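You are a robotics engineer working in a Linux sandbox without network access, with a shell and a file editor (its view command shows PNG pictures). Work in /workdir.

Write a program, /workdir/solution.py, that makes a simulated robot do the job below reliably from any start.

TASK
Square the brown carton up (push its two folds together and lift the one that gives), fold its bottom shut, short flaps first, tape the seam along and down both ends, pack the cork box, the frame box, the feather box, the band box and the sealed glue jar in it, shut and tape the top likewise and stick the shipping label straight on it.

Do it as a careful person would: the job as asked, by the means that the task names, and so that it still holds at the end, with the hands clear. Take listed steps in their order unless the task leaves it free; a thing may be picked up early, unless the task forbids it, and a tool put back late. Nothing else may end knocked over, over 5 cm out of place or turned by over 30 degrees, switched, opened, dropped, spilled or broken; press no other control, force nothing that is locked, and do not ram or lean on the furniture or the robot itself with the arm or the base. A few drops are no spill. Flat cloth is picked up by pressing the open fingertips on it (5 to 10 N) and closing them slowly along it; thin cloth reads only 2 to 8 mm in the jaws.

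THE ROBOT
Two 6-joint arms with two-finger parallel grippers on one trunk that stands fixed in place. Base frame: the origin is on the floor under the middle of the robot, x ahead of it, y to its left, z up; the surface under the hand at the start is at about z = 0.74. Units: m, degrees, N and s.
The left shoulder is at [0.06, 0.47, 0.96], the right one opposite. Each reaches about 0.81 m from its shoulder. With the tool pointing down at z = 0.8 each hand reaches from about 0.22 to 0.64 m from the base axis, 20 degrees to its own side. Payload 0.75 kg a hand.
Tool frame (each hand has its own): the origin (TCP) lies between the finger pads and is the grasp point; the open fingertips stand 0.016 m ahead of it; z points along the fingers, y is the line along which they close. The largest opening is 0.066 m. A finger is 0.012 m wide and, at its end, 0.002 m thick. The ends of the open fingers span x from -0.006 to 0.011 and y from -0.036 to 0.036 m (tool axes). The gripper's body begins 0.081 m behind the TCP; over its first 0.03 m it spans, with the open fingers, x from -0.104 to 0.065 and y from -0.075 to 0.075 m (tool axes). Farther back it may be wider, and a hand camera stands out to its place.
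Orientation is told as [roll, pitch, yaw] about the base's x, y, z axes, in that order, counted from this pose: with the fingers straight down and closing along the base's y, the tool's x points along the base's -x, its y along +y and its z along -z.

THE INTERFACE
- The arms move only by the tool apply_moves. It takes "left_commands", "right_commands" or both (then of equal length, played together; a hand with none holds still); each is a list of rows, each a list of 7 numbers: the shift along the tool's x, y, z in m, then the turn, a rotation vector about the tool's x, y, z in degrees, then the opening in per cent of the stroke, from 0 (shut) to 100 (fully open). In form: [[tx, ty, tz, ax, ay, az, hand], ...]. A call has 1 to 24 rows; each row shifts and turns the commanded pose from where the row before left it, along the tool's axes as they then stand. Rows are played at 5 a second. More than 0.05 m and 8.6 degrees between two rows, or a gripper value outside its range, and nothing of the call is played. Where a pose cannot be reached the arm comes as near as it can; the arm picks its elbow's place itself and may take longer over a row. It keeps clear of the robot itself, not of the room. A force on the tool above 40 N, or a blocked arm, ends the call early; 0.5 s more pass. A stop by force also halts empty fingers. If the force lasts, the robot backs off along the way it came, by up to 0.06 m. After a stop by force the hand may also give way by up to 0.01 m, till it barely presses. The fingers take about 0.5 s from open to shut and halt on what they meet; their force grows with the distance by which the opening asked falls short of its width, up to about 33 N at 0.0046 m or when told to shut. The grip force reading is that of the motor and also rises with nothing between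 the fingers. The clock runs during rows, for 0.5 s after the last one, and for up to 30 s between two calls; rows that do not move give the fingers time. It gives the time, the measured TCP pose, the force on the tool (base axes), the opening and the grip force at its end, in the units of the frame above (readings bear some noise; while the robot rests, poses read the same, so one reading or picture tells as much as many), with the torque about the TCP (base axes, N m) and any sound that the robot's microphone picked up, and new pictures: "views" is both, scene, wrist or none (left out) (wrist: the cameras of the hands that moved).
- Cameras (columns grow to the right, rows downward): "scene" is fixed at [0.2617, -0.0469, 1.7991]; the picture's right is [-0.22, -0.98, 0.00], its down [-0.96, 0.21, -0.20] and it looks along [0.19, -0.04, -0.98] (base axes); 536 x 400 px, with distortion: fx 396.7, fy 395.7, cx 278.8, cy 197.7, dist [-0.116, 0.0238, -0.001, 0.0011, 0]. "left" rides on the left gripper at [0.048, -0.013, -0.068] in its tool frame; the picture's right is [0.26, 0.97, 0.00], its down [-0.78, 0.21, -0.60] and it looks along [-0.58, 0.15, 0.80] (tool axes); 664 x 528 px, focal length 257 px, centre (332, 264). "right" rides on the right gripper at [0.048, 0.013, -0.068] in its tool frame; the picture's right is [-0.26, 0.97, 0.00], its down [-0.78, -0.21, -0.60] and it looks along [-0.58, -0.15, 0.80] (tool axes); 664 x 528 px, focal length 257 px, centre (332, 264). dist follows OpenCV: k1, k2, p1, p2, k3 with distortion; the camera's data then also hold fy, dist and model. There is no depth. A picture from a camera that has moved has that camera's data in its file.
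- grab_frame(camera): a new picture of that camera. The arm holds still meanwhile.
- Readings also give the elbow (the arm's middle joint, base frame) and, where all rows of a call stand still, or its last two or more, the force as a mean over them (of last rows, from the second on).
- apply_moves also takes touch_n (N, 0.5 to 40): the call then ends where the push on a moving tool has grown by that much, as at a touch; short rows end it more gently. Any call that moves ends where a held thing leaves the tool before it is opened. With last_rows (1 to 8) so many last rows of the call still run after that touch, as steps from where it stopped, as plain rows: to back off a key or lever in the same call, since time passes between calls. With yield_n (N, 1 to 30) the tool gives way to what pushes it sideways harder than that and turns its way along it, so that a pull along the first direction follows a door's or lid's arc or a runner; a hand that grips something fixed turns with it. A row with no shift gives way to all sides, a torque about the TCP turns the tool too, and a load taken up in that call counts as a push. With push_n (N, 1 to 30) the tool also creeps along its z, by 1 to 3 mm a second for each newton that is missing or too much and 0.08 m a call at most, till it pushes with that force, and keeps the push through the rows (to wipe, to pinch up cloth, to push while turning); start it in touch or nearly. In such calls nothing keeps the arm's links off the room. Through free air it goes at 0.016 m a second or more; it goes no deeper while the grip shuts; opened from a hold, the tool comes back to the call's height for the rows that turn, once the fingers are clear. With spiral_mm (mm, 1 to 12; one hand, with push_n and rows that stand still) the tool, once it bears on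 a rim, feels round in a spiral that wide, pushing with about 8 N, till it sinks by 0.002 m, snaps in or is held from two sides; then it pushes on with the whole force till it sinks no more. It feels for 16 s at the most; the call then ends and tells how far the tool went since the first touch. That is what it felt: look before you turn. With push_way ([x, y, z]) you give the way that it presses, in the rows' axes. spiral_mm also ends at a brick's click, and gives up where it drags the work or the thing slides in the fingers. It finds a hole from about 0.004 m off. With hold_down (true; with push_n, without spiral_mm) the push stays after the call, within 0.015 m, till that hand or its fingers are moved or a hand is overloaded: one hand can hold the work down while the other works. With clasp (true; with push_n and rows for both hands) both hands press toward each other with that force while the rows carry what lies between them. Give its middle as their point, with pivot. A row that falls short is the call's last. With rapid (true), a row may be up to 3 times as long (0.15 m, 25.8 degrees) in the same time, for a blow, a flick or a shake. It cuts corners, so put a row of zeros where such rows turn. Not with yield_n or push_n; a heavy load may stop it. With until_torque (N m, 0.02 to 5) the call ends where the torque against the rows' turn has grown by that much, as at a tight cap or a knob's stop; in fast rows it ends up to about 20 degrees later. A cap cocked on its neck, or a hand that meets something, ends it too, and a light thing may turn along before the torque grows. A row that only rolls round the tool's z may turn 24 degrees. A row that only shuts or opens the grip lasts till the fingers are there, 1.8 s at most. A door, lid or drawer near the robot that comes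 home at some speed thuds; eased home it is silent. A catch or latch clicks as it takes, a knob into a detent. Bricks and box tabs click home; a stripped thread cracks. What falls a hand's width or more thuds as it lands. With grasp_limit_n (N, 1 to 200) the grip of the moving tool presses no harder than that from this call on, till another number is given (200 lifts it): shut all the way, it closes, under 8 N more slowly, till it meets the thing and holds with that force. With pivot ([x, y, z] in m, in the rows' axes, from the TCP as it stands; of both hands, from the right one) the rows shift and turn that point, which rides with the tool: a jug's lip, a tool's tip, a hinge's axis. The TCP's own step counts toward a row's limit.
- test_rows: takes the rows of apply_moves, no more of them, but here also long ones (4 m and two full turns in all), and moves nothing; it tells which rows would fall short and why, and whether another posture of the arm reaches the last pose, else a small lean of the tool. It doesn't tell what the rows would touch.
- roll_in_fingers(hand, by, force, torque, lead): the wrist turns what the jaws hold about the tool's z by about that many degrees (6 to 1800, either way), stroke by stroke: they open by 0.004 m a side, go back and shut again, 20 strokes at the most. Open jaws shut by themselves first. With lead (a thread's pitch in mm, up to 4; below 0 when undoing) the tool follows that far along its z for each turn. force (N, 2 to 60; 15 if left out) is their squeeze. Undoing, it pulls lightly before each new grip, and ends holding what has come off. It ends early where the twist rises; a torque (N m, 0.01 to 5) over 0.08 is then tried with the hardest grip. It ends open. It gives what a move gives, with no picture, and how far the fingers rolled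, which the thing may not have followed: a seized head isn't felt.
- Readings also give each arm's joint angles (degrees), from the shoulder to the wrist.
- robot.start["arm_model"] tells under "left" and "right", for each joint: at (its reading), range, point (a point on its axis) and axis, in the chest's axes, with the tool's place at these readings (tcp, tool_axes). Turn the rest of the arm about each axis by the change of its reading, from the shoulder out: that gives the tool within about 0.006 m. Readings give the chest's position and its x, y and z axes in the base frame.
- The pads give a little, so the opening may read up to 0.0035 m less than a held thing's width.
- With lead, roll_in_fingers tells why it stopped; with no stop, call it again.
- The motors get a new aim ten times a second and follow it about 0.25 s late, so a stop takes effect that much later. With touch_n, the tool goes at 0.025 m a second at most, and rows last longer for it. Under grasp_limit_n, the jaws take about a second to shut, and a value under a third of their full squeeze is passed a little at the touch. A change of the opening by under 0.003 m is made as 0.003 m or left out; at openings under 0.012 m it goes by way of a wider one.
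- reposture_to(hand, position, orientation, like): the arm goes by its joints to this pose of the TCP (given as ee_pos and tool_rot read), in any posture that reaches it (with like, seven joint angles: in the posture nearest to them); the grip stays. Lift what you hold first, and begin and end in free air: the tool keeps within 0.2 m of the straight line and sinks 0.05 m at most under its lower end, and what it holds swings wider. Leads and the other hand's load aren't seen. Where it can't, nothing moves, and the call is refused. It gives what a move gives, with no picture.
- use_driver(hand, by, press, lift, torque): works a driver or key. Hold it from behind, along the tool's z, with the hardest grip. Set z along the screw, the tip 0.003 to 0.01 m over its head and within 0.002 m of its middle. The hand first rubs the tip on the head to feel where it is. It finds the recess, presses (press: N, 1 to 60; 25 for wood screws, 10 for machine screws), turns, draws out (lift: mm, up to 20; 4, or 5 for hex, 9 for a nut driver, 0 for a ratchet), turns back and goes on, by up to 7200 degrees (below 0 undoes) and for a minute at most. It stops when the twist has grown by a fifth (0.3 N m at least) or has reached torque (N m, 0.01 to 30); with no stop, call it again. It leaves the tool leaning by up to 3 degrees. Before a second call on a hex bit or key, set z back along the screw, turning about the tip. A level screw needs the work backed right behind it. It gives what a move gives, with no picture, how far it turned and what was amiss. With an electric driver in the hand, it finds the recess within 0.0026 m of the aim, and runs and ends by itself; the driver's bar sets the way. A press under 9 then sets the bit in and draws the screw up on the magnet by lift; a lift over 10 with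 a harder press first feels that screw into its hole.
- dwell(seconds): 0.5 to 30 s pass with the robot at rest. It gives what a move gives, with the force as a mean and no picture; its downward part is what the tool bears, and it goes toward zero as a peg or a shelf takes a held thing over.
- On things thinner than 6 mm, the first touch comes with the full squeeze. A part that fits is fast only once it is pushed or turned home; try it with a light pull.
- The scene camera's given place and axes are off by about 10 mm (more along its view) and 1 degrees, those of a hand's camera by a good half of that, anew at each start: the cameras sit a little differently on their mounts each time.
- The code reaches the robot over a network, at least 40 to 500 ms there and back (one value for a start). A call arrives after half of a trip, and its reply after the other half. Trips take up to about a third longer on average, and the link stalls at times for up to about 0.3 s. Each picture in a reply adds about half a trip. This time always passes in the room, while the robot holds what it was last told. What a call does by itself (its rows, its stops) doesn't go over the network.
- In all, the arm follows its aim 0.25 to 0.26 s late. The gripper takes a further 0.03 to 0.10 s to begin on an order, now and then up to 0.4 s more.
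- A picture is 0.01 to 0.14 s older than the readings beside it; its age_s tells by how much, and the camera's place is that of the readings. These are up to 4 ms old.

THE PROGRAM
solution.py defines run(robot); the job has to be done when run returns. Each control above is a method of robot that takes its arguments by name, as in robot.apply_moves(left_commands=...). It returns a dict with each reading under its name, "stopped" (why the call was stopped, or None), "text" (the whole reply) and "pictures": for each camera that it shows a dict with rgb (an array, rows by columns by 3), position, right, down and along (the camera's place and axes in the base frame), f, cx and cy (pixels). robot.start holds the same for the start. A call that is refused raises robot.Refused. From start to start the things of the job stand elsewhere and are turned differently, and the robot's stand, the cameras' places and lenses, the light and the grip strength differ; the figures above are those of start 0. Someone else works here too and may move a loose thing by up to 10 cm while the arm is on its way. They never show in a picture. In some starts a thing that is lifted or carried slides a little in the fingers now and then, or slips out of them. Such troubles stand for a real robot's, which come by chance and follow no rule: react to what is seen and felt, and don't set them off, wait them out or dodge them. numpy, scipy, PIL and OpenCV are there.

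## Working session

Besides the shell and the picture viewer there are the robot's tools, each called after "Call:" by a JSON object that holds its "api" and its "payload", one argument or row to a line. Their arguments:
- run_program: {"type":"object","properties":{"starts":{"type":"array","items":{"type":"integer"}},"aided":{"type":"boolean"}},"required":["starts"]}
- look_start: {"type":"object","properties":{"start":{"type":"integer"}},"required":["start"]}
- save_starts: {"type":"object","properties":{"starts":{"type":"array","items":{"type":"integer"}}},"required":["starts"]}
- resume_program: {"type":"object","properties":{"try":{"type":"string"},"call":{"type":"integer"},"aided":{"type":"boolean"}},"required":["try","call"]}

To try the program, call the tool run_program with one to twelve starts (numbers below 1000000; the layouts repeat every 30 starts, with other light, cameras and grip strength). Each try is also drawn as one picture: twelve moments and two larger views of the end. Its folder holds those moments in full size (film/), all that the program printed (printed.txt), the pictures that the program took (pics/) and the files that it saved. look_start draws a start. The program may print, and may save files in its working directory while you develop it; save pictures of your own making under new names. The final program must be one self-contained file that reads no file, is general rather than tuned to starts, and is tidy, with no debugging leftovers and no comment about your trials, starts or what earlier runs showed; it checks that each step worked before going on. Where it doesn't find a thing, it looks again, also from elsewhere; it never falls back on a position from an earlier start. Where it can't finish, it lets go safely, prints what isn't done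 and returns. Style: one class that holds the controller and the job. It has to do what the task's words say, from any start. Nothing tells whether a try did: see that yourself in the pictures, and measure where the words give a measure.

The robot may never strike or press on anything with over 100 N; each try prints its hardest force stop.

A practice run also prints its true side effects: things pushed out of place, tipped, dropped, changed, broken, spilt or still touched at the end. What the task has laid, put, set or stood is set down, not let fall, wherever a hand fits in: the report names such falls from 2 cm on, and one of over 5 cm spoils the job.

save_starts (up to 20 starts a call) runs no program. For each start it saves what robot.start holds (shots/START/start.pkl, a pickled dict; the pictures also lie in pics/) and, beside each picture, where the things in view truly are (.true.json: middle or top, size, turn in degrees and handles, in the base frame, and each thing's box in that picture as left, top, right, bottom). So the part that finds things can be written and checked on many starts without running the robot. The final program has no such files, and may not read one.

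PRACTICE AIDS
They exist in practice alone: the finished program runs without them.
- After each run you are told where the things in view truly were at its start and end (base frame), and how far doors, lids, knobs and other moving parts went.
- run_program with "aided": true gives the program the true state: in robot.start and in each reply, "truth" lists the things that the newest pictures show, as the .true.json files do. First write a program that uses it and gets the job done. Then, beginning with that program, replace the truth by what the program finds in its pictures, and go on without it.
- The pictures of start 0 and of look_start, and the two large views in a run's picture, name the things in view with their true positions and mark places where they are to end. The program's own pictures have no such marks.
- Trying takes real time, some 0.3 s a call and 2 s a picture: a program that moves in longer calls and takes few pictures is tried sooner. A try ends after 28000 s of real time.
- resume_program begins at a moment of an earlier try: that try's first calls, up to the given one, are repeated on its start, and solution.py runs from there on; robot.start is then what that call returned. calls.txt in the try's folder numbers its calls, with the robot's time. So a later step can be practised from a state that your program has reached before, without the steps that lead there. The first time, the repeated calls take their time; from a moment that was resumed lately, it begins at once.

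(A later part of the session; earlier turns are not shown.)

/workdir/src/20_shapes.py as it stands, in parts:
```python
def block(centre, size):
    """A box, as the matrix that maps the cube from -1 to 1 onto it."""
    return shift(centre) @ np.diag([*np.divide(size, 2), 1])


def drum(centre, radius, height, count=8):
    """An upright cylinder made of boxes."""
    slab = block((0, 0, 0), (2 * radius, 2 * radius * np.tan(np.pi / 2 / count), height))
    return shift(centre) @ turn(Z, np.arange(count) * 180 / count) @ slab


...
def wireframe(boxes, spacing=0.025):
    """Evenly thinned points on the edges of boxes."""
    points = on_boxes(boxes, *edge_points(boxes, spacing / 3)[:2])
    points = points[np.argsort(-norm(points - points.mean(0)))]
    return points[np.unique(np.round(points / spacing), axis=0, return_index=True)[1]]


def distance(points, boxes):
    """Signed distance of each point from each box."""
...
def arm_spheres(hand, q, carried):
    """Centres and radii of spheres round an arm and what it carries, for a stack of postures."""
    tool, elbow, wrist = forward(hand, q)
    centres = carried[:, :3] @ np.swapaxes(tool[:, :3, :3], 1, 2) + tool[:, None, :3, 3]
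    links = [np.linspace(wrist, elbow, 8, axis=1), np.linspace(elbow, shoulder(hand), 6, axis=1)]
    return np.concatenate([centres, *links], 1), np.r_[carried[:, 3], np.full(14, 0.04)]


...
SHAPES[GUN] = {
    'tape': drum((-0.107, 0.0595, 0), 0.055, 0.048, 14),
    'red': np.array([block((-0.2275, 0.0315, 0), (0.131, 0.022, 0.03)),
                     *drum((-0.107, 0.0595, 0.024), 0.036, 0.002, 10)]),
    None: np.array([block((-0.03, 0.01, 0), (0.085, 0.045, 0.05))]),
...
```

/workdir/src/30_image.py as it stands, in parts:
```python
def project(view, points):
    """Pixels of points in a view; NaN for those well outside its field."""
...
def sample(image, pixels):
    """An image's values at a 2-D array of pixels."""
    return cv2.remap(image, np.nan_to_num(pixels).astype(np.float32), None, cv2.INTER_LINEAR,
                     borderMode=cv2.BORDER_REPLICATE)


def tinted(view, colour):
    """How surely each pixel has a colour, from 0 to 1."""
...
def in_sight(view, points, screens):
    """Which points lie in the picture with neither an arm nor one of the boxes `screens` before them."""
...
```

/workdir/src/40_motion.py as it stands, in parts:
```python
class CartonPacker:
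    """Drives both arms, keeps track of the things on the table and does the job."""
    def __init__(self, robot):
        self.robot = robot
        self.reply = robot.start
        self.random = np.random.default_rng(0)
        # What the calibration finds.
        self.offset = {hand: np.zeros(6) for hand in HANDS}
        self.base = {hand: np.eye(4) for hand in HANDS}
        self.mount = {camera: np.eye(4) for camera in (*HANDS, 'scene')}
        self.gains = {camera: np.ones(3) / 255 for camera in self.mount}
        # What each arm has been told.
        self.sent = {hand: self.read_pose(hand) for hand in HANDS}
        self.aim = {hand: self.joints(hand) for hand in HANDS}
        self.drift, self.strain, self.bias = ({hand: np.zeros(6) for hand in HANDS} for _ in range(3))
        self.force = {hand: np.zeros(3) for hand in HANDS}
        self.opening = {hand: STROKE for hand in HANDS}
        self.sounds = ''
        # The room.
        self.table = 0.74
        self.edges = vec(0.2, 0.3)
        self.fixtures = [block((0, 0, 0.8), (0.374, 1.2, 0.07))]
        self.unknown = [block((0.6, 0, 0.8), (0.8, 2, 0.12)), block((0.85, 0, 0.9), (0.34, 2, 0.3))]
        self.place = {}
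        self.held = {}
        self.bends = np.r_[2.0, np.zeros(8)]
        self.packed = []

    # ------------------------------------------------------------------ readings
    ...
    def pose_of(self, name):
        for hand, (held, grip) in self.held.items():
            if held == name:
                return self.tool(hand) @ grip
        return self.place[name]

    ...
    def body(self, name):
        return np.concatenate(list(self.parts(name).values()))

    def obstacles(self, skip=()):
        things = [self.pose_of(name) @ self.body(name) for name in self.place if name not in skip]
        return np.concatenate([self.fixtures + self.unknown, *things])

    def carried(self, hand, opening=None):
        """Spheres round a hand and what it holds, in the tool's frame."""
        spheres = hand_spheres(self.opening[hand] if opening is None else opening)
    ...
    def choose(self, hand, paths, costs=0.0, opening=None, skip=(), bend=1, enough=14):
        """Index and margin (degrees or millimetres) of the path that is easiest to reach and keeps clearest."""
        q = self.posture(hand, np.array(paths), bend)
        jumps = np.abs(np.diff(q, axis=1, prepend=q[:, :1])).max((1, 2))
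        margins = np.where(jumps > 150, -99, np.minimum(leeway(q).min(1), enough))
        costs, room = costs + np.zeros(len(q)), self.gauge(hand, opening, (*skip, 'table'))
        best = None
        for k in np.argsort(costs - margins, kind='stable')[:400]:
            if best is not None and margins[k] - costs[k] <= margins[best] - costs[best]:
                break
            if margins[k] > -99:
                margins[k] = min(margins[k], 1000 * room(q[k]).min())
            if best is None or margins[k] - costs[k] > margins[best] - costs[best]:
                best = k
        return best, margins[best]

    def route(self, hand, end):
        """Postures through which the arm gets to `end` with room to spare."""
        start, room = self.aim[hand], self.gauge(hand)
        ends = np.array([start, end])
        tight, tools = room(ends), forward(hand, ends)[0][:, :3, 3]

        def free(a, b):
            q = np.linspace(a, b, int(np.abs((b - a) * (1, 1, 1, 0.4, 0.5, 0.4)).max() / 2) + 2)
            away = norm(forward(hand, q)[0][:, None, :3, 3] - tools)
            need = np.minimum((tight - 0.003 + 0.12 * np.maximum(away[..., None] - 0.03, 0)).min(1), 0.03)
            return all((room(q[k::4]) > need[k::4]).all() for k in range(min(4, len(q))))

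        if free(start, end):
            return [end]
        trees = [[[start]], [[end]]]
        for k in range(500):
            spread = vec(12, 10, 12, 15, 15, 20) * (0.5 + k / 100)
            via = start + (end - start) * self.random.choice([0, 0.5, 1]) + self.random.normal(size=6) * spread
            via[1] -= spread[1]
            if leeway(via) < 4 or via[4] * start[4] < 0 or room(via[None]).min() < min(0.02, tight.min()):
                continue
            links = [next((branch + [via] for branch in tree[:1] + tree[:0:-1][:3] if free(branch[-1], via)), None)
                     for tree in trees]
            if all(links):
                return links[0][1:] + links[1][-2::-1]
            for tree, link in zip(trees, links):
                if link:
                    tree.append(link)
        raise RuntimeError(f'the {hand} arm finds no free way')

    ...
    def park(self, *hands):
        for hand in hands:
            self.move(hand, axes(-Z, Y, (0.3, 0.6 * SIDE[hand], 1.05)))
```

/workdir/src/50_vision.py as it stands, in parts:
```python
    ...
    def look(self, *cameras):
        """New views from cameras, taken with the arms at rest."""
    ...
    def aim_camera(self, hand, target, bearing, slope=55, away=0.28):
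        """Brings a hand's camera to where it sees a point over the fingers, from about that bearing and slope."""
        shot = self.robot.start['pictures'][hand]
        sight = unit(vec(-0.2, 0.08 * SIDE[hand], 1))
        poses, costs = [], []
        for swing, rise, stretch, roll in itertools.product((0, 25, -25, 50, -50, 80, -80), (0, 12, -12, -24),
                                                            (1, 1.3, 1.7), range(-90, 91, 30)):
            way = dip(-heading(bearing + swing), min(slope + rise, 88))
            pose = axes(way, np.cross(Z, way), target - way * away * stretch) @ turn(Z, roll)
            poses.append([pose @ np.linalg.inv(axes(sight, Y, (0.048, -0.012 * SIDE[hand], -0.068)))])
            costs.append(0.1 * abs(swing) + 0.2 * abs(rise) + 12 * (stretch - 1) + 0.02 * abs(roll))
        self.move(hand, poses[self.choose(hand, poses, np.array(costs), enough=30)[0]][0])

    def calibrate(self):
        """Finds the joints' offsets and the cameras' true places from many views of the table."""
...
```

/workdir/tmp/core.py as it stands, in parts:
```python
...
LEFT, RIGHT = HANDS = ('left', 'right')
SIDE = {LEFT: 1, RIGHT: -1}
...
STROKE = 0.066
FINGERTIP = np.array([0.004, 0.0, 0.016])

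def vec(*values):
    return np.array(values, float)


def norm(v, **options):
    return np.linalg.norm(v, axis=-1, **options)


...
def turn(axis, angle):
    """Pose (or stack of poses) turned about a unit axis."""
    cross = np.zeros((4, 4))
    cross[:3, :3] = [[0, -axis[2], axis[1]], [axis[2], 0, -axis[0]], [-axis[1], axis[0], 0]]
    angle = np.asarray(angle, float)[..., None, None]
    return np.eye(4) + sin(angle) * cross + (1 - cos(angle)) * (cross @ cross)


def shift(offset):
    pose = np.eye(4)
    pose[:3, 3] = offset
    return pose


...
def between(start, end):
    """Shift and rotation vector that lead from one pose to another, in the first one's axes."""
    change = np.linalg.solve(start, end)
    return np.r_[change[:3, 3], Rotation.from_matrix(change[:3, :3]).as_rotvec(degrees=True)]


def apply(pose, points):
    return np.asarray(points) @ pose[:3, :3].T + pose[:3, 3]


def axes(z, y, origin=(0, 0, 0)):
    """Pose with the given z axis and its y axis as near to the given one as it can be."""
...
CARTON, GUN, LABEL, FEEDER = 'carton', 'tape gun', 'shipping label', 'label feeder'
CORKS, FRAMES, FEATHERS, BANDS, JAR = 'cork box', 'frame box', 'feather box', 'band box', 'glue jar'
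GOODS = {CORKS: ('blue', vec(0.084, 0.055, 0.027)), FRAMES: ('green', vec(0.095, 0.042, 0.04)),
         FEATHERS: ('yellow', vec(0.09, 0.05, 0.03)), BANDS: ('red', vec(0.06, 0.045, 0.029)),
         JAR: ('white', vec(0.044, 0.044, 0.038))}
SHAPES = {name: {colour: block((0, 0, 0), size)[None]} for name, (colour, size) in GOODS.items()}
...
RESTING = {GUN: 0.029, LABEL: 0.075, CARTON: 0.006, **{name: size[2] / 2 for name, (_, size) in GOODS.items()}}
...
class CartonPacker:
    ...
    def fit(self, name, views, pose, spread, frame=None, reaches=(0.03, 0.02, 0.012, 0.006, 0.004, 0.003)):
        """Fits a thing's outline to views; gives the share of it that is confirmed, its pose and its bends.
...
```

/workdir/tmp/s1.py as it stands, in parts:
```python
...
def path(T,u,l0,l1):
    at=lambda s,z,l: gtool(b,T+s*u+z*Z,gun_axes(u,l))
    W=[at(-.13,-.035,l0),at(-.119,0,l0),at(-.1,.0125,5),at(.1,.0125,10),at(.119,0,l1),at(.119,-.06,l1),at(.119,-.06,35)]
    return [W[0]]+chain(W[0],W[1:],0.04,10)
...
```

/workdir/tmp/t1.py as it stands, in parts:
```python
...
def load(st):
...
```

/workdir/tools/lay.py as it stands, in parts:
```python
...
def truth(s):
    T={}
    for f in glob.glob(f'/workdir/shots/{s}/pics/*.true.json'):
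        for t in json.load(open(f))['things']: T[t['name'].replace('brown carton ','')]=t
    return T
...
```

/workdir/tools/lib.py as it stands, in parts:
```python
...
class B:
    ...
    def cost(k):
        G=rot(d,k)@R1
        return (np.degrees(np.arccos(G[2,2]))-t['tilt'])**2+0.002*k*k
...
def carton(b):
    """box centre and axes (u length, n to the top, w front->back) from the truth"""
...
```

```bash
            parts, nudged = model(x)[0], [model(x + 0.001 * e)[0] for e in np.eye(len(x))]
            normal, pull, confirmed, total = np.eye(len(x)), -x, 0, 8
            for colour, (index, places, _) in samples.items():
                screens = np.concatenate([others, *(boxes for key, boxes in parts.items() if key != colour)])
                moved = np.array([on_boxes(other[colour], index, places) for other in nudged])
                for view in views:
                    chosen, pixels, normals = outline(view, parts[colour], samples[colour], screens)
                    if len(chosen) < 4:
                        continue
                    size = norm(moved[0, chosen] - view['pose'][:3, 3]).mean() / view['matrix'][0, 0]
                    span = int(np.clip(reach / size, 3, 40))
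                    miss, clarity = nearest_edges(view, colour, pixels, normals, span)
                    slopes = ((project(view, moved[:, chosen]) - pixels) * normals).sum(-1) * 1000
                    weights = np.where(clarity > 0.2, clarity, 0) / (1 + (3 * miss / span) ** 2) ** 2 * 2 / span
                    normal, pull = normal + (slopes * weights) @ slopes.T, pull + slopes @ (weights * miss)
                    confirmed += ((clarity > 0.2) & (np.abs(miss) < max(1.3, 0.002 / size))).sum()
                    total += len(chosen)
            x, share = x + np.linalg.solve(normal, pull), confirmed / total
        return (share, *model(x)[1:])

    def search(self, name, views, attitudes, height, spread):
        """The best fit of a thing among the patches of its colour on the table."""
        colour, boxes = next(iter(self.parts(name).items()))
        tried, best = [], (0.0, None, None)
        for view in views:
            for spot in blobs(view, colour, height):
                if not (0.2 < spot[0] < 0.8 and abs(spot[1]) < 0.75) or any(norm(spot - old) < 0.012 for old in tried):
                    continue
                tried.append(spot)
                starts = [shift(spot - apply(attitude, boxes[:, :3, 3].mean(0)) * (1, 1, 0)) @ attitude
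                          for attitude in attitudes]
                share, pose, _ = max((self.fit(name, [view], start, ON_TABLE, reaches=(0.03, 0.02, 0.01, 0.005))
                                      for start in starts), key=first)
                if share > 0.3:
                    best = max(best, self.fit(name, views, pose, spread), key=first)
                if best[0] > 0.75:
                    return best
        return best

EOF
cat >> src/20_shapes.py <<'EOF'

ON_TABLE = (0.03, 0.03, 0, 0, 0, 15)  # how far a thing on the table may be off in shift and turn


def first(items):
    return items[0]

EOF
cat > tools/build.sh <<'EOF'
#!/bin/bash
cd /workdir; cat src/[0-9]*.py > tmp/core.py
EOF
chmod +x tools/build.sh; tools/build.sh
cat > tools/vis.py <<'EOF'
import sys,pickle,time,os,glob; sys.path.insert(0,'/workdir/tmp')
from core import *
np.set_printoptions(precision=3,suppress=True,linewidth=200)
def overlay(P,v,names,crop=None,size=400,full=False):
    S=3; im=cv2.resize(v['rgb'],None,fx=S,fy=S,interpolation=cv2.INTER_CUBIC); A=[]
    for n in names:
        parts={c:P.pose_of(n)@b for c,b in P.parts(n).items()}
        for c,b in parts.items():
            if not c: continue
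            sm=edge_points(b,.005); scr=np.concatenate([P.obstacles([n]),*(x for k,x in parts.items() if k!=c)])
            if full: q=on_boxes(b,*sm[:2]); px=project(v,q[in_sight(v,q,np.concatenate([scr,b]))])
            else: i,px,nr=outline(v,b,sm,scr)
            A+=list(px)
            for p in px: cv2.circle(im,tuple(np.int32((p+.5)*S)),1,(0,255,255),-1)
    if crop and len(A):
        A=np.array(A); m=(A.min(0)+A.max(0))/2*S; r=np.ptp(A,axis=0).max()/2*S+30; k=size/2/r
        return cv2.warpAffine(cv2.GaussianBlur(im,(0,0),max(.01,.4/k-.3)),np.array([[k,0,size/2-k*m[0]],[0,k,size/2-k*m[1]]]),(size,size))
    return cv2.resize(im,(size,size) if crop else (size,size*4//5),interpolation=cv2.INTER_AREA)
def sheet(ims,cols):
    ims=ims+[0*ims[0]]*(-len(ims)%cols); cv2.imwrite('/workdir/tmp/a.png',np.vstack([np.hstack(ims[i:i+cols]) for i in range(0,len(ims),cols)])[...,::-1])
EOF
cat > tmp/t1.py <<'EOF'
import sys; sys.path.insert(0,'tools')
from vis import *
def load(st):
    data=pickle.load(open(f'runs/006_start{st}/data.pkl','rb'))
    class R: start=data[1][1]; grab_frame=lambda s,camera:data[0][1]
    P=CartonPacker(R()); P.play=lambda *a,**k:0; V=P.look('scene'); V[0]['read']={h:inverse(h,axes(-Z,Y,(.3,.65*SIDE[h],1.05)),1) for h in HANDS}
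    for d in data[1::2]: P.reply=d[1]; V+=P.look(d[0])
    f=f'tmp/adj{st}.pkl'
    if not os.path.exists(f): t=time.time(); pts=P.adjust(V); print(time.time()-t); pickle.dump((pts,P.offset,P.mount,P.base),open(f,'wb'))
    pts,P.offset,P.mount,P.base=pickle.load(open(f,'rb'))
    for c in P.gains: P.gains[c]=TABLE_GREEN/np.vstack([v['rgb'][tinted(v,'table')>.5] for v in V if v['camera']==c]).mean(0)
    T={t['name']:t for d in data for t in d[1].get('truth',[])}; P.unknown=[]
    return P,[P.situate({k:v[k] for k in v if k!='table'}) for v in V],pts,T
if __name__=='__main__':
  ims=[]
  for st in (0,7,10):
    P,V,pts,T=load(st)
    for n in [CARTON,GUN,LABEL,*GOODS]:
        t=time.time(); att=[turn(Z,a) for a in ([0] if n==JAR else range(-60,61,30) if n in(GUN,LABEL) else range(0,180,45))]
        if n==CARTON: att=[turn(Z,a)@turn(X,90) for a in range(-150,-29,30)]
        s,p,b=P.search(n,V[:1],att,P.table+RESTING[n],ON_TABLE)
        if p is None: print(st,n,'none'); continue
        s2,p2,b=P.fit(n,V[1:],p,(.03,.03,.01,0,0,15)); P.place[n]=p2
        tr=T.get({CARTON:'brown carton',GUN:'red tape gun',JAR:'sealed glue jar'}.get(n,n)); loc={CARTON:vec(-.075,-.0044,0),GUN:vec(-.1405,.0495,0)}.get(n,vec(0,0,0))
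        print(st,n,'%.2f %.2f'%(s,s2),'scene-hand',((p-p2)[:3,3]*1e3).round(1),'hand-true',tr and ((apply(p2,loc)-tr['centre'])*1e3).round(1),tr and '%.1f'%wrap(atan(p2[1,0],p2[0,0])-tr['yaw'],90),tr and tr['size'],'t%.1f'%(time.time()-t))
        if st==7:
            for v in sorted([v for v in V if in_sight(v,apply(p2,loc)[None],P.obstacles([n]))[0]],key=lambda v:norm(v['pose'][:3,3]-apply(p2,loc)))[:2 if n in(CARTON,GUN,JAR,LABEL) else 1]: ims.append(overlay(P,v,[n],1))
  sheet(ims,4)
EOF
python3 tmp/t1.py
```

```text
/dev/vda        252G  2.4G   79G   3% /
838M	runs
22.761040210723877
0 carton 0.93 0.84 scene-hand [ 0.2  0.6 -2.4] hand-true [ 3.2 -3.2  2. ] -0.1 [0.21, 0.101, 0.004] t3.0
0 tape gun 0.88 0.72 scene-hand [ 0.5  2.  -2.4] hand-true [ 4.5 -2.4  2.4] -1.4 [0.307, 0.125, 0.058] t2.7
0 shipping label 0.94 0.99 scene-hand [ 0.6  0.8 -2.1] hand-true [ 4.7 -2.1  2.1] -0.4 [0.076, 0.114, 0.0] t1.5
0 cork box 0.73 0.83 scene-hand [0.  2.1 0.6] hand-true [ 4.2 -1.2 -0.1] -0.3 [0.084, 0.055, 0.027] t1.2
0 frame box 0.48 0.83 scene-hand [ 6.   0.7 -0.8] hand-true [ 4.5 -2.   0.8] -0.1 [0.095, 0.042, 0.04] t1.3
0 feather box 0.77 0.95 scene-hand [ 0.6  2.2 -0.7] hand-true [ 4.8 -2.   0.7] -0.4 [0.09, 0.05, 0.03] t1.0
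0 band box 0.60 0.83 scene-hand [ 0.7 -0.5 -0.2] hand-true [ 5.6 -2.1  0.7] 0.0 [0.06, 0.045, 0.029] t0.9
0 glue jar 0.72 0.83 scene-hand [ 0.7  1.1 -1.3] hand-true [ 4.5 -2.4  1.3] 30.9 [0.044, 0.044, 0.038] t1.2
21.942897081375122
7 carton 0.97 0.82 scene-hand [ 0.   0.2 -4.1] hand-true [-3.1 -1.1  3.7] -0.4 [0.21, 0.101, 0.004] t3.1
7 tape gun 0.85 0.69 scene-hand [ 0.  -1.5 -4. ] hand-true [-0.7 -0.5  4. ] -1.2 [0.307, 0.125, 0.058] t4.5
7 shipping label 0.95 0.99 scene-hand [ 1.6  0.6 -3.9] hand-true [-3.5 -0.4  3.9] 0.3 [0.076, 0.114, 0.0] t1.7
7 cork box 0.62 0.22 scene-hand [ 0.5  1.8 -2.2] hand-true [ 143.6 -845.3    2.7] -17.7 [0.084, 0.055, 0.027] t0.8
7 frame box none
7 feather box 0.73 0.79 scene-hand [ 0.9  5.7 -1.6] hand-true [-2.7 -0.5  1.6] -0.3 [0.09, 0.05, 0.03] t1.4
7 band box 0.70 0.83 scene-hand [ 0.5 -0.6 -1.7] hand-true [-2.3  0.3  2.2] -0.7 [0.06, 0.045, 0.029] t0.8
7 glue jar 0.84 0.84 scene-hand [ 1.2  1.2 -5.2] hand-true [-2.8  0.   5.2] -34.8 [0.044, 0.044, 0.038] t1.3
27.129069805145264
10 carton 0.88 0.79 scene-hand [0.1 0.5 0.3] hand-true [ 2.6 -1.7 -0.7] 0.4 [0.21, 0.101, 0.004] t2.0
10 tape gun 0.66 0.52 scene-hand [-8.2 -4.7  0.5] hand-true [-0.3 19.1 -0.5] -35.9 [0.307, 0.125, 0.058] t3.9
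10 shipping label 0.95 0.99 scene-hand [-0.2 -0.3  0.8] hand-true [ 1.9 -0.4 -0.8] 0.2 [0.076, 0.114, 0.0] t1.3
10 cork box 0.53 0.86 scene-hand [-1.4 -0.4  1.6] hand-true [ 3.1  0.1 -1.1] 0.5 [0.084, 0.055, 0.027] t0.9
10 frame box none
10 feather box 0.86 0.95 scene-hand [2.3 0.4 0.7] hand-true [ 2.8  0.2 -0.7] 0.3 [0.09, 0.05, 0.03] t1.1
10 band box 0.66 0.86 scene-hand [-1.2  0.1  1.8] hand-true [ 2.8 -0.8 -1.3] -0.5 [0.06, 0.045, 0.029] t0.8
10 glue jar 0.78 0.81 scene-hand [-0.1  0.2  0.1] hand-true [ 3.1 -1.3 -0.1] -9.3 [0.044, 0.044, 0.038] t1.0
```

View /workdir/tmp/a.png

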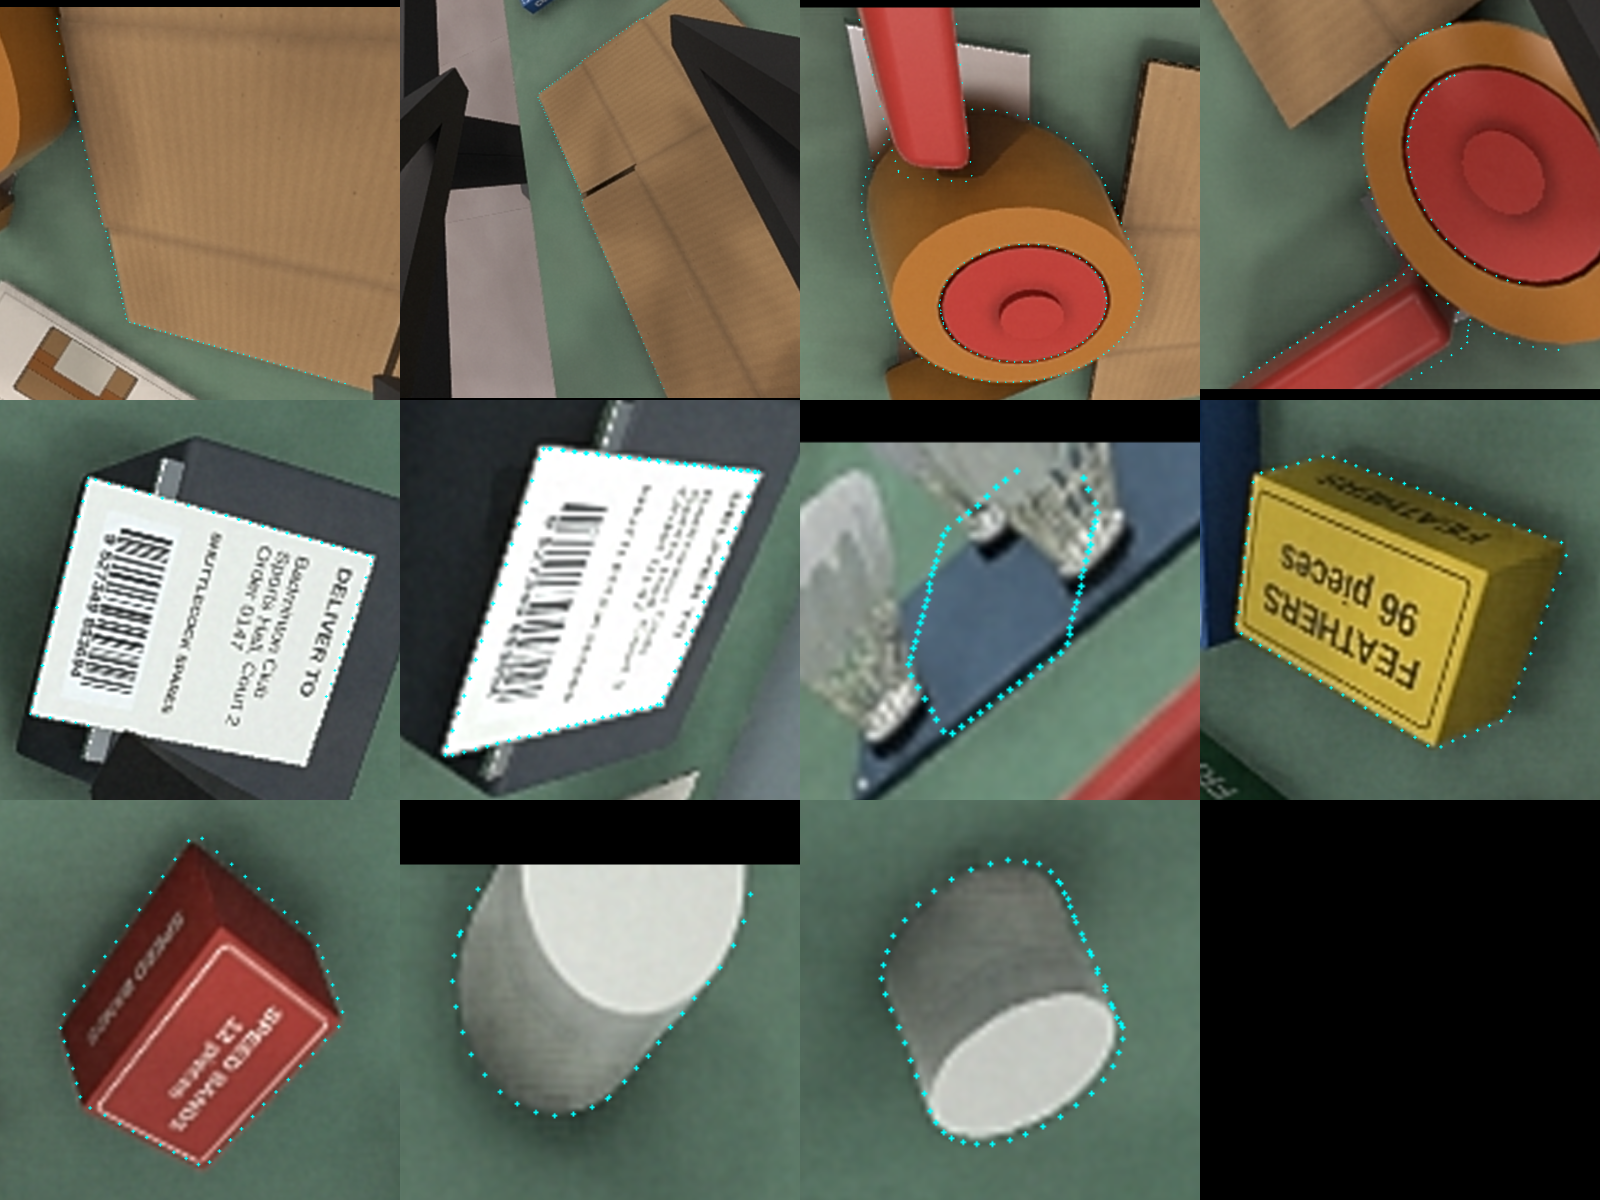

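```bash
cd /workdir; cat > tools/ed.py <<'EOF'
"""rep(file, name, text): replace a def (method or function) by name;  sub(file, old, new)"""
import re,glob
def _files(): return sorted(glob.glob('/workdir/src/[0-9]*.py'))+['/workdir/src/dev.py']*bool(glob.glob('/workdir/src/dev.py'))
def rep(name,text):
    for f in _files():
        s=open(f).read(); m=re.search(r'^( *)def %s\(.*\n(?:(?:\1 .*)?\n)*'%name,s,re.M)
        if m:
            tail=len(m[0])-len(m[0].rstrip('\n'))
            open(f,'w').write(s[:m.start()]+(text.strip('\n')+'\n'*tail if text else '')+s[m.end():]); return
    raise SystemExit('no def '+name)
def sub(old,new):
    hits=[f for f in _files() for _ in range(open(f).read().count(old))]
    if len(hits)!=1: raise SystemExit(f'{len(hits)} hits for {old[:70]!r}')
    s=open(hits[0]).read(); open(hits[0],'w').write(s.replace(old,new))
EOF
python3 - <<'EOF'
import sys; sys.path.insert(0,'tools')
from ed import *
rep('blobs','''
def top_view(views, colour, height, screens):
    """How surely each cell of GRID has a colour at a height, over the views that see it."""
    points = GRID + height * Z
    seen = [in_sight(view, points.reshape(-1, 3), screens).reshape(GRID.shape[:2]) for view in views]
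    votes = [sample(tinted(view, colour), project(view, points)) for view in views]
    return np.sum(np.multiply(seen, votes), 0) / np.maximum(np.sum(seen, 0), 1)


def footprint(boxes, radius=64):
    """The cells that boxes cover, seen from above, round the origin in the middle."""
    image = np.zeros((2 * radius + 1,) * 2, np.float32)
    for box in boxes:
        cv2.fillConvexPoly(image, cv2.convexHull(np.int32(apply(box, CORNERS)[:, 1::-1] / CELL + radius + 0.5)), 1)
    return image
''')
sub("ON_TABLE = (","""CELL = 0.005
GRID = np.stack(np.meshgrid(np.arange(0.15, 0.85, CELL), np.arange(-0.8, 0.55, CELL), 0, indexing='ij'), -1)[:, :, 0]
CORNERS = np.array(list(itertools.product((-1, 1), repeat=3)))
ON_TABLE = (""")
rep('search','''
    def search(self, name, views, stance, yaws, spread):
        """The best fit of a thing anywhere on the table; `stance` is its pose over the origin before any yaw."""
        parts, scores = self.parts(name), np.zeros((len(yaws), *GRID.shape[:2]))
        for colour in filter(None, parts):
            votes = top_view(views, colour, (stance @ parts[colour])[:, 2, 3].mean(), np.array(self.fixtures))
            for score, yaw in zip(scores, yaws):
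                inside = footprint(turn(Z, yaw) @ stance @ parts[colour])
                ring = cv2.dilate(inside, np.ones((7, 7))) - inside
                score += cv2.filter2D(votes, -1, inside / inside.sum() - ring / ring.sum(), borderType=0)
        best = (0.0, None, None)
        for _ in range(6):
            k, i, j = np.unravel_index(scores.argmax(), scores.shape)
            scores[max(k - 2, 0):k + 3, norm(GRID - GRID[i, j]) < 0.04] = 0
            scores[:, norm(GRID - GRID[i, j]) < 0.04] *= 0.7
            best = max(best, self.fit(name, views, shift(GRID[i, j]) @ turn(Z, yaws[k]) @ stance, spread), key=first)
            if best[0] > 0.7:
                break
        return best
''')
EOF
tools/build.sh; cat > tmp/t2.py <<'EOF'
import sys; sys.path.insert(0,'tmp')
from t1 import *
ims=[]
for st,sh in ((0,(4.6,-2.1,2)),(7,(-3,-.4,3.8)),(10,(2.5,-.6,-.7))):
    P,V,pts,T=load(st); t=T['red tape gun']; G=shift(vec(*t['centre'])+vec(*sh)/1e3)@turn(Z,t['yaw'])@shift((.1405,-.0495,0)); P.bends*=0
    def parts(name,b=None):
        b=P.bends if b is None else b; c=vec(-.2295,.0315,0)+b[:3]; s=vec(.13,.02,.026)+b[3:6]
        return {'red':np.array([block(c,s-(0,.003,0)),block(c,s-(0,0,.003))]),None:SHAPES[GUN]['tape']}
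    def parts2(name,b=None):
        b=P.bends if b is None else b; c=vec(-.107,.0595,0)+b[:3]
        return {'tape':drum(c,.055+b[3],.048+b[4],14),'red':drum(c+(.024+b[5])*Z,.036+b[6],.002,10),None:SHAPES[GUN]['red'][:1]}
    for f in (parts,parts2):
        P.parts=f; s,p,b=P.fit(GUN,V[1:],G,[0]*6+[.005]*7); print(st,'%.2f'%s,(b*1e3).round(1))
    hi=pts[(pts[:,2]>.84)&(pts[:,0]<1)&(pts[:,0]>.3)&(abs(pts[:,1])<.8)]; print(len(hi),np.percentile(hi,[0,2,50,98,100],axis=0).T)
EOF
python3 tmp/t2.py; grep -h -o '"name": "[^"]*"' shots/*/pics/*.true.json | sort | uniq -c | grep -v brown; python3 -c "
import pickle
d=pickle.load(open('/workdir/runs/006_start10/data.pkl','rb')); T={t['name']:t for x in d for t in x[1]['truth']}
for k in T:
  if 'carton ' not in k: print(T[k])" | cut -c1-200
```

```text
0 0.84 [-1.3 -0.  -0.3 -1.3  2.4  4.9  0.   0.   0. ]
0 0.73 [-0.3  0.5  1.  -1.6  1.2 -0.   0.6  0.   0. ]
129 [[ 0.769  0.775  0.837  0.941  0.953]
 [-0.448 -0.409 -0.171  0.397  0.717]
 [ 0.841  0.847  0.958  1.036  1.214]]
7 0.88 [ 0.7  1.  -0.7 -0.9  1.1  4.7  0.   0.   0. ]
7 0.77 [ 2.3 -0.7  1.2 -1.4 -0.3 -0.3  0.7  0.   0. ]
117 [[ 0.789  0.792  0.849  0.892  0.981]
 [-0.408 -0.396 -0.158 -0.021  0.497]
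 [ 0.841  0.847  0.949  1.007  1.181]]
10 0.87 [ 0.2 -3.4 -2.3  0.1  4.3  3.7  0.   0.   0. ]
10 0.73 [ 1.2  0.7  0.5 -2.3  1.9  0.7  0.7  0.   0. ]
178 [[ 0.677  0.678  0.743  0.768  0.952]
 [-0.465 -0.397 -0.197 -0.064  0.732]
 [ 0.841  0.846  0.954  1.001  1.175]]
     90 "name": "band box"
     90 "name": "cork box"
     90 "name": "feather box"
     90 "name": "frame box"
     30 "name": "label feeder"
      3 "name": "leaflet"
      3 "name": "red tape gun"
     90 "name": "sealed glue jar"
     90 "name": "shipping label"
{'name': 'brown carton', 'centre': [0.416, -0.167, 0.742], 'size': [0.21, 0.101, 0.004], 'yaw': -86.0, 'tilt': 0, 'foot_top_z': [0.74, 0.744], 't': 226.4}
{'name': 'cork box', 'centre': [0.355, 0.126, 0.753], 'size': [0.084, 0.055, 0.027], 'yaw': -147.0, 'tilt': 0, 'foot_top_z': [0.74, 0.767], 't': 226.4}
{'name': 'frame box', 'centre': [0.477, 0.074, 0.76], 'size': [0.095, 0.042, 0.04], 'yaw': -26.0, 'tilt': 0, 'foot_top_z': [0.74, 0.78], 't': 226.4}
{'name': 'feather box', 'centre': [0.342, 0.014, 0.755], 'size': [0.09, 0.05, 0.03], 'yaw': -4.0, 'tilt': 0, 'foot_top_z': [0.74, 0.77], 't': 226.4}
{'name': 'band box', 'centre': [0.461, 0.192, 0.754], 'size': [0.06, 0.045, 0.029], 'yaw': 15.0, 'tilt': 0, 'foot_top_z': [0.74, 0.769], 't': 226.4}
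{'name': 'sealed glue jar', 'centre': [0.641, 0.237, 0.759], 'size': [0.044, 0.044, 0.038], 'yaw': 19.0, 'tilt': 0, 'foot_top_z': [0.74, 0.778], 't': 226.4}
{'name': 'shipping label', 'centre': [0.581, 0.022, 0.815], 'size': [0.076, 0.114, 0.0], 'yaw': -89.0, 'tilt': 0, 'foot_top_z': [0.814, 0.816], 't': 226.4}
{'name': 'glued skirt', 'centre': [0.49, -0.842, 0.781], 'size': [0.063, 0.063, 0.067], 'yaw': 90.0, 'tilt': 0, 'foot_top_z': [0.747, 0.815], 't': 226.4}
{'name': 'red tape gun', 'centre': [0.561, -0.599, 0.769], 'size': [0.307, 0.125, 0.058], 'yaw': 13.0, 'tilt': 0, 'foot_top_z': [0.74, 0.798], 'handles': [[0.474, -0.637, 0.769]], 't': 223.2}
{'name': 'leaflet', 'centre': [0.715, -0.267, 0.873], 'size': [0.42, 0.193, 0.265], 'yaw': -89.0, 'tilt': 0, 'foot_top_z': [0.74, 1.005], 't': 101.8}
{'name': 'label feeder', 'centre': [0.607, 0.023, 0.777], 'size': [0.12, 0.118, 0.075], 'yaw': -89.0, 'tilt': 0, 'foot_top_z': [0.74, 0.815], 't': 226.4}
{'name': 'blank cork', 'centre': [0.335, -0.934, 0.757], 'size': [0.026, 0.026, 0.023], 'yaw': -90.0, 'tilt': 0, 'foot_top_z': [0.746, 0.769], 't': 198.5}
```

```bash
cd /workdir; python3 - <<'EOF'
import sys; sys.path.insert(0,'tools')
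from ed import *
sub("drum((-0.107, 0.0595, 0), 0.055, 0.048, 14)","drum((-0.107, 0.0595, 0), 0.0537, 0.049, 14)")
sub("""np.array([block((-0.2275, 0.0315, 0), (0.131, 0.022, 0.03)),
                     *drum((-0.107, 0.0595, 0.024), 0.036, 0.002, 10)])""","""np.array([block((-0.2305, 0.0315, 0), (0.129, 0.022, 0.028)),
                     block((-0.2305, 0.0315, 0), (0.129, 0.019, 0.031)),
                     *drum((-0.107, 0.0595, 0.024), 0.0367, 0.002, 10)])""")
rep('gauge','''
    def gauge(self, hand, opening=None, skip=(), working=False):
        """A function that gives, for postures, the room to each obstacle, to the table and to the other arm.

        The fingers of a working hand may touch the table and the carton.
        """
        other = LEFT if hand == RIGHT else RIGHT
        skip = [*skip, *(name for name, _ in self.held.values())]
        boxes, carried = self.obstacles(skip), self.carried(hand, opening)
        touchable = slice(len(self.obstacles([*skip, CARTON])), -1)
        (others,), other_radii = arm_spheres(other, self.aim[other][None], self.carried(other))

        def room(q):
            centres, radii = arm_spheres(hand, q, carried)
            squares = (centres ** 2).sum(-1)[..., None] + (others ** 2).sum(-1) - 2 * centres @ others.T
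            apart = (np.sqrt(np.abs(squares)) - other_radii).min(-1) + (1 if other in skip else -0.008)
            gaps = np.dstack([distance(centres, boxes), centres[..., 2] - self.table, apart]) - radii[:, None]
            gaps[:, :FINGER_SPHERES, touchable] += working
            return gaps.min(1)
        return room
''')
rep('obstacles','''
    def obstacles(self, skip=()):
        """The boxes of all that stands in the room, the carton's last."""
        names = sorted((name for name in self.place if name not in skip), key=CARTON.__eq__)
        return np.concatenate([self.fixtures + self.unknown, *(self.pose_of(name) @ self.body(name) for name in names)])
''')
sub("self.gauge(hand, opening, (*skip, 'table'))","self.gauge(hand, opening, skip, working=True)")
sub("FINGERTIP = np","FINGER_SPHERES = 20\nFINGERTIP = np")
sub("        shot = self.robot.start['pictures'][hand]\n","")
sub("        self.packed = []\n","        self.size = {name: size for name, (_, size) in GOODS.items()}\n        self.packed = []\n")
sub("    def route(self","""    def best(self, hand, options, path, cost=None, **settings):
        \"\"\"The option, a tuple of arguments for `path` and `cost`, whose path suits a hand best.\"\"\"
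        options = list(options)
        costs = np.array([cost(*option) if cost else 0 for option in options])
        k, margin = self.choose(hand, [path(*option) for option in options], costs, **settings)
        if margin < -4:
            raise RuntimeError(f'the {hand} hand has no room to work')
        return options[k]

    def route(self""")
EOF
cat >> src/50_vision.py <<'EOF'
    def stances(self, name):
        """The ways in which a thing may rest on the table, each with the yaws that tell its poses apart."""
        if name == CARTON and name in self.place:
            return [(shift(self.place[name][:3, 3] * (-1, -1, 0)) @ self.place[name], np.arange(-60, 61, 10))]
        rest = shift((self.table + RESTING[name]) * Z)
        if name == CARTON:
            return [(rest @ turn(X, 90), np.arange(-170, 0, 10))]
        return [(rest, np.arange(-180, 180, 10) if name == GUN else np.arange(-90, 90, 180 if name == JAR else 10))]

    def find(self, name, views, spread=ON_TABLE):
        """Brings a thing's place up to date from views, wherever it now is; tells whether it was seen."""
        found = self.fit(name, views, self.place[name], spread) if name in self.place else (0.0,)
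        for stance, yaws in self.stances(name):
            if found[0] < 0.6:
                found = max(found, self.search(name, views, stance, yaws, spread), key=first)
        if found[0] >= 0.5:
            _, self.place[name], self.bends = found
            if name == LABEL:
                self.place[FEEDER] = self.place[LABEL]
        return found[0] >= 0.5

    def see(self, name, cameras=('scene', *HANDS), spread=ON_TABLE):
        """Looks at a thing, if need be from elsewhere; tells how far it is from where it was thought to be."""
        before = self.place.get(name, np.eye(4))
        if self.find(name, self.look(*cameras), spread):
            step = between(before, self.place[name])
            return norm(step[:3]) + 0.001 * norm(step[3:]) * (name != JAR)
        free = [hand for hand in HANDS if not self.force[hand].any()]
        self.park(*free)
        views = self.look('scene')
        for hand, target in itertools.product(free, (vec(0.42, 0, 0), vec(0.48, 0.28, 0))):
            self.aim_camera(hand, target * (1, SIDE[hand], 1) + self.table * Z, 130 * SIDE[hand], away=0.35)
            views += self.look(hand)
            self.park(hand)
        if not self.find(name, views, spread):
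            raise RuntimeError(f'the {name} is not to be seen')
        return np.inf

    def review(self):
        """Checks from above that the loose things are still where they were."""
        views = self.look('scene')
        for name in (GUN, LABEL, *GOODS):
            if name not in self.packed and name not in [held for held, _ in self.held.values()]:
                points = wireframe(self.place[name] @ self.body(name))
                if in_sight(views[0], points, self.obstacles([name])).mean() > 0.7:
                    if self.fit(name, views, self.place[name], np.multiply(ON_TABLE, 0.001), reaches=(0.008,))[0] < 0.35:
                        self.find(name, views)

    def survey(self):
        """Calibrates, then finds the table and everything on it."""
        views, points = self.calibrate()
        self.unknown = []
        names = (CARTON, LABEL, GUN, *GOODS)
        missing = [name for name in names if not self.find(name, views, (0.03, 0.03, 0.01, 0, 0, 15))]
        if len(missing) == len(names):
            raise RuntimeError('nothing is to be seen on the table')
        self.table = np.percentile([self.place[n][2, 3] - RESTING[n] for n in names if n not in missing], 70)
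        for name in self.place:
            self.place[name][2, 3] = self.table + RESTING.get(name, RESTING[LABEL])
        green = top_view(views, 'table', self.table, self.obstacles()) > 0.5
        self.edges = vec(GRID[green.sum(1) > 30, 0, 0].min(), GRID[0, green.sum(0) > 20, 1].max())
        self.fence_off(points[(np.abs(points - (0.78, -0.1, self.table + 0.19)) < (0.22, 0.5, 0.1)).all(1)])
        for name in missing:
            self.see(name)
        self.fixtures.append(block((0.5, self.place[GUN][1, 3] - 0.36, self.table), (0.6, 0.4, 0.16)))

    def fence_off(self, points):
        """Makes an obstacle of the board that stands behind the work, from the features on it."""
        if len(points) < 15:
            return
        terms = np.c_[np.ones(len(points)), points[:, 1:]]
        plane = vec(np.median(points[:, 0]), 0, 0)
        for tolerance in np.geomspace(0.06, 0.01, 12):
            trust = 1 / (1 + ((terms @ plane - points[:, 0]) / tolerance) ** 2)
            plane = np.linalg.lstsq(terms * trust[:, None], points[:, 0] * trust, rcond=None)[0]
        right, left = np.percentile(points[trust > 0.5, 1], (2, 98)) + (-0.08, 0.03)
        middle = vec(0, (right + left) / 2, self.table + 0.13)
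        middle[0] = plane @ (1, *middle[1:])
        self.fixtures.append(axes(vec(1, *-plane[1:]), Y, middle) @ block(0.05 * Z, (0.32, left - right, 0.1)))

EOF
tools/build.sh; cat > tools/mklay.py <<'EOF'
import sys; sys.path.insert(0,'/workdir/tools')
from vis import *
import lay
out={}; ims=[]
for s in range(30):
    st=pickle.load(open(f'shots/{s}/start.pkl','rb'))
    class R: start=st
    P=CartonPacker(R()); P.play=lambda *a,**k:0; P.unknown=[]; V=P.look('scene',*HANDS); T=lay.truth(s); sh=[]
    for n in (CARTON,GUN):
        a,y=P.stances(n)[0]
        if n==GUN: y=[13]
        f=max((P.search(n,[v],a,y,ON_TABLE if n==CARTON else ON_TABLE[:2])+(b,) for v,b in ((V[0],.25),(V[2],0))),key=lambda f:f[0]+f[3]); P.place[n]=f[1]; sh.append(round(f[0],2))
    if 'brown carton' in T: t=T['brown carton']; P.place[CARTON]=shift([*t['centre'][:2],.746])@turn(Z,t['yaw'])@shift(.075*X)@turn(X,90)
    for n in (*GOODS,LABEL): t=T['sealed glue jar' if n==JAR else n]; P.place[n]=shift([*t['centre'][:2],.74+RESTING[n]])@turn(Z,t['yaw']+90*(n==LABEL))
    P.place[FEEDER]=P.place[LABEL]
    g=top_view(V[:1],'table',.74,P.obstacles())>.5; e=vec(GRID[g.sum(1)>30,0,0].min(),GRID[0,g.sum(0)>20,1].max())
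    w=top_view(V[:1],'white',.74,P.obstacles())[90:,90:140].mean(1)>.35; x=GRID[90+np.argmax(w) if w.any() else -1,0,0]-.02
    fx=[axes(vec(1,0,-.55),Y,(x+.07,e[1]-.5,.87))@block(.05*Z,(.32,.48,.1)),block((.5,P.place[GUN][1,3]-.36,.74),(.6,.4,.16))]
    out[s]=dict(place=P.place,edges=e,fixtures=P.fixtures+fx); print(s,*sh,(P.place[GUN][:2,3]*100).round(),(e*100).round(),round(x,2),end=' | ')
pickle.dump(out,open('tmp/layouts.pkl','wb'))
EOF
python3 tools/mklay.py
```

```text
0 0.76 0.89 [ 62. -53.] [25. 31.] 0.7 | 1 0.82 0.08 [71. 20.] [28. 34.] 0.75 | 2 0.56 0.84 [ 69. -55.] [26. 26.] 0.71 | 3 0.9 0.12 [59. 14.] [26. 31.] 0.68 | 4 0.78 0.83 [ 78. -53.] [32. 34.] 0.8 | 5 0.65 0.78 [ 64. -53.] [30. 36.] 0.72 | 6 0.94 0.13 [80. -4.] [27. 23.] 0.69 | 7 0.93 0.86 [ 64. -43.] [70. 40.] 0.83 | 8 0.91 0.7 [ 66. -64.] [25. 29.] 0.64 | 9 0.92 0.75 [ 62. -49.] [26. 33.] 0.69 | 10 0.93 0.91 [ 72. -62.] [26. 32.] 0.69 | 11 0.87 0.38 [ 63. -41.] [26. 41.] 0.69 | 12 0.83 0.88 [ 69. -66.] [26. 27.] 0.69 | 13 0.71 0.78 [ 64. -50.] [23. 31.] 0.67 | 14 0.64 0.74 [ 69. -47.] [27. 42.] 0.72 | 15 0.66 0.73 [ 70. -65.] [31. 27.] 0.72 | 16 0.9 0.67 [ 65. -53.] [28. 42.] 0.69 | 17 0.71 0.77 [ 69. -53.] [30. 34.] 0.67 | 18 0.81 0.73 [ 66. -52.] [26. 42.] 0.64 | 19 0.89 0.43 [ 61. -46.] [23. 40.] 0.64 | 20 0.91 0.83 [ 61. -55.] [24. 34.] 0.7 | 21 0.94 0.23 [ 48. -68.] [21. 30.] 0.66 | 22 0.9 0.12 [ 77. -63.] [25. 32.] 0.69 | 23 0.9 0.72 [ 62. -63.] [25. 26.] 0.71 | 24 0.55 0.67 [ 60. -62.] [25. 29.] 0.67 | 25 0.68 0.65 [ 64. -58.] [24. 30.] 0.68 | 26 0.78 0.08 [ 77. -39.] [24. 31.] 0.66 | 27 0.76 0.79 [ 64. -69.] [27. 26.] 0.72 | 28 0.82 0.89 [ 55. -49.] [21. 39.] 0.63 | 29 0.94 0.62 [ 71. -62.] [27. 31.] 0.7 | 
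```

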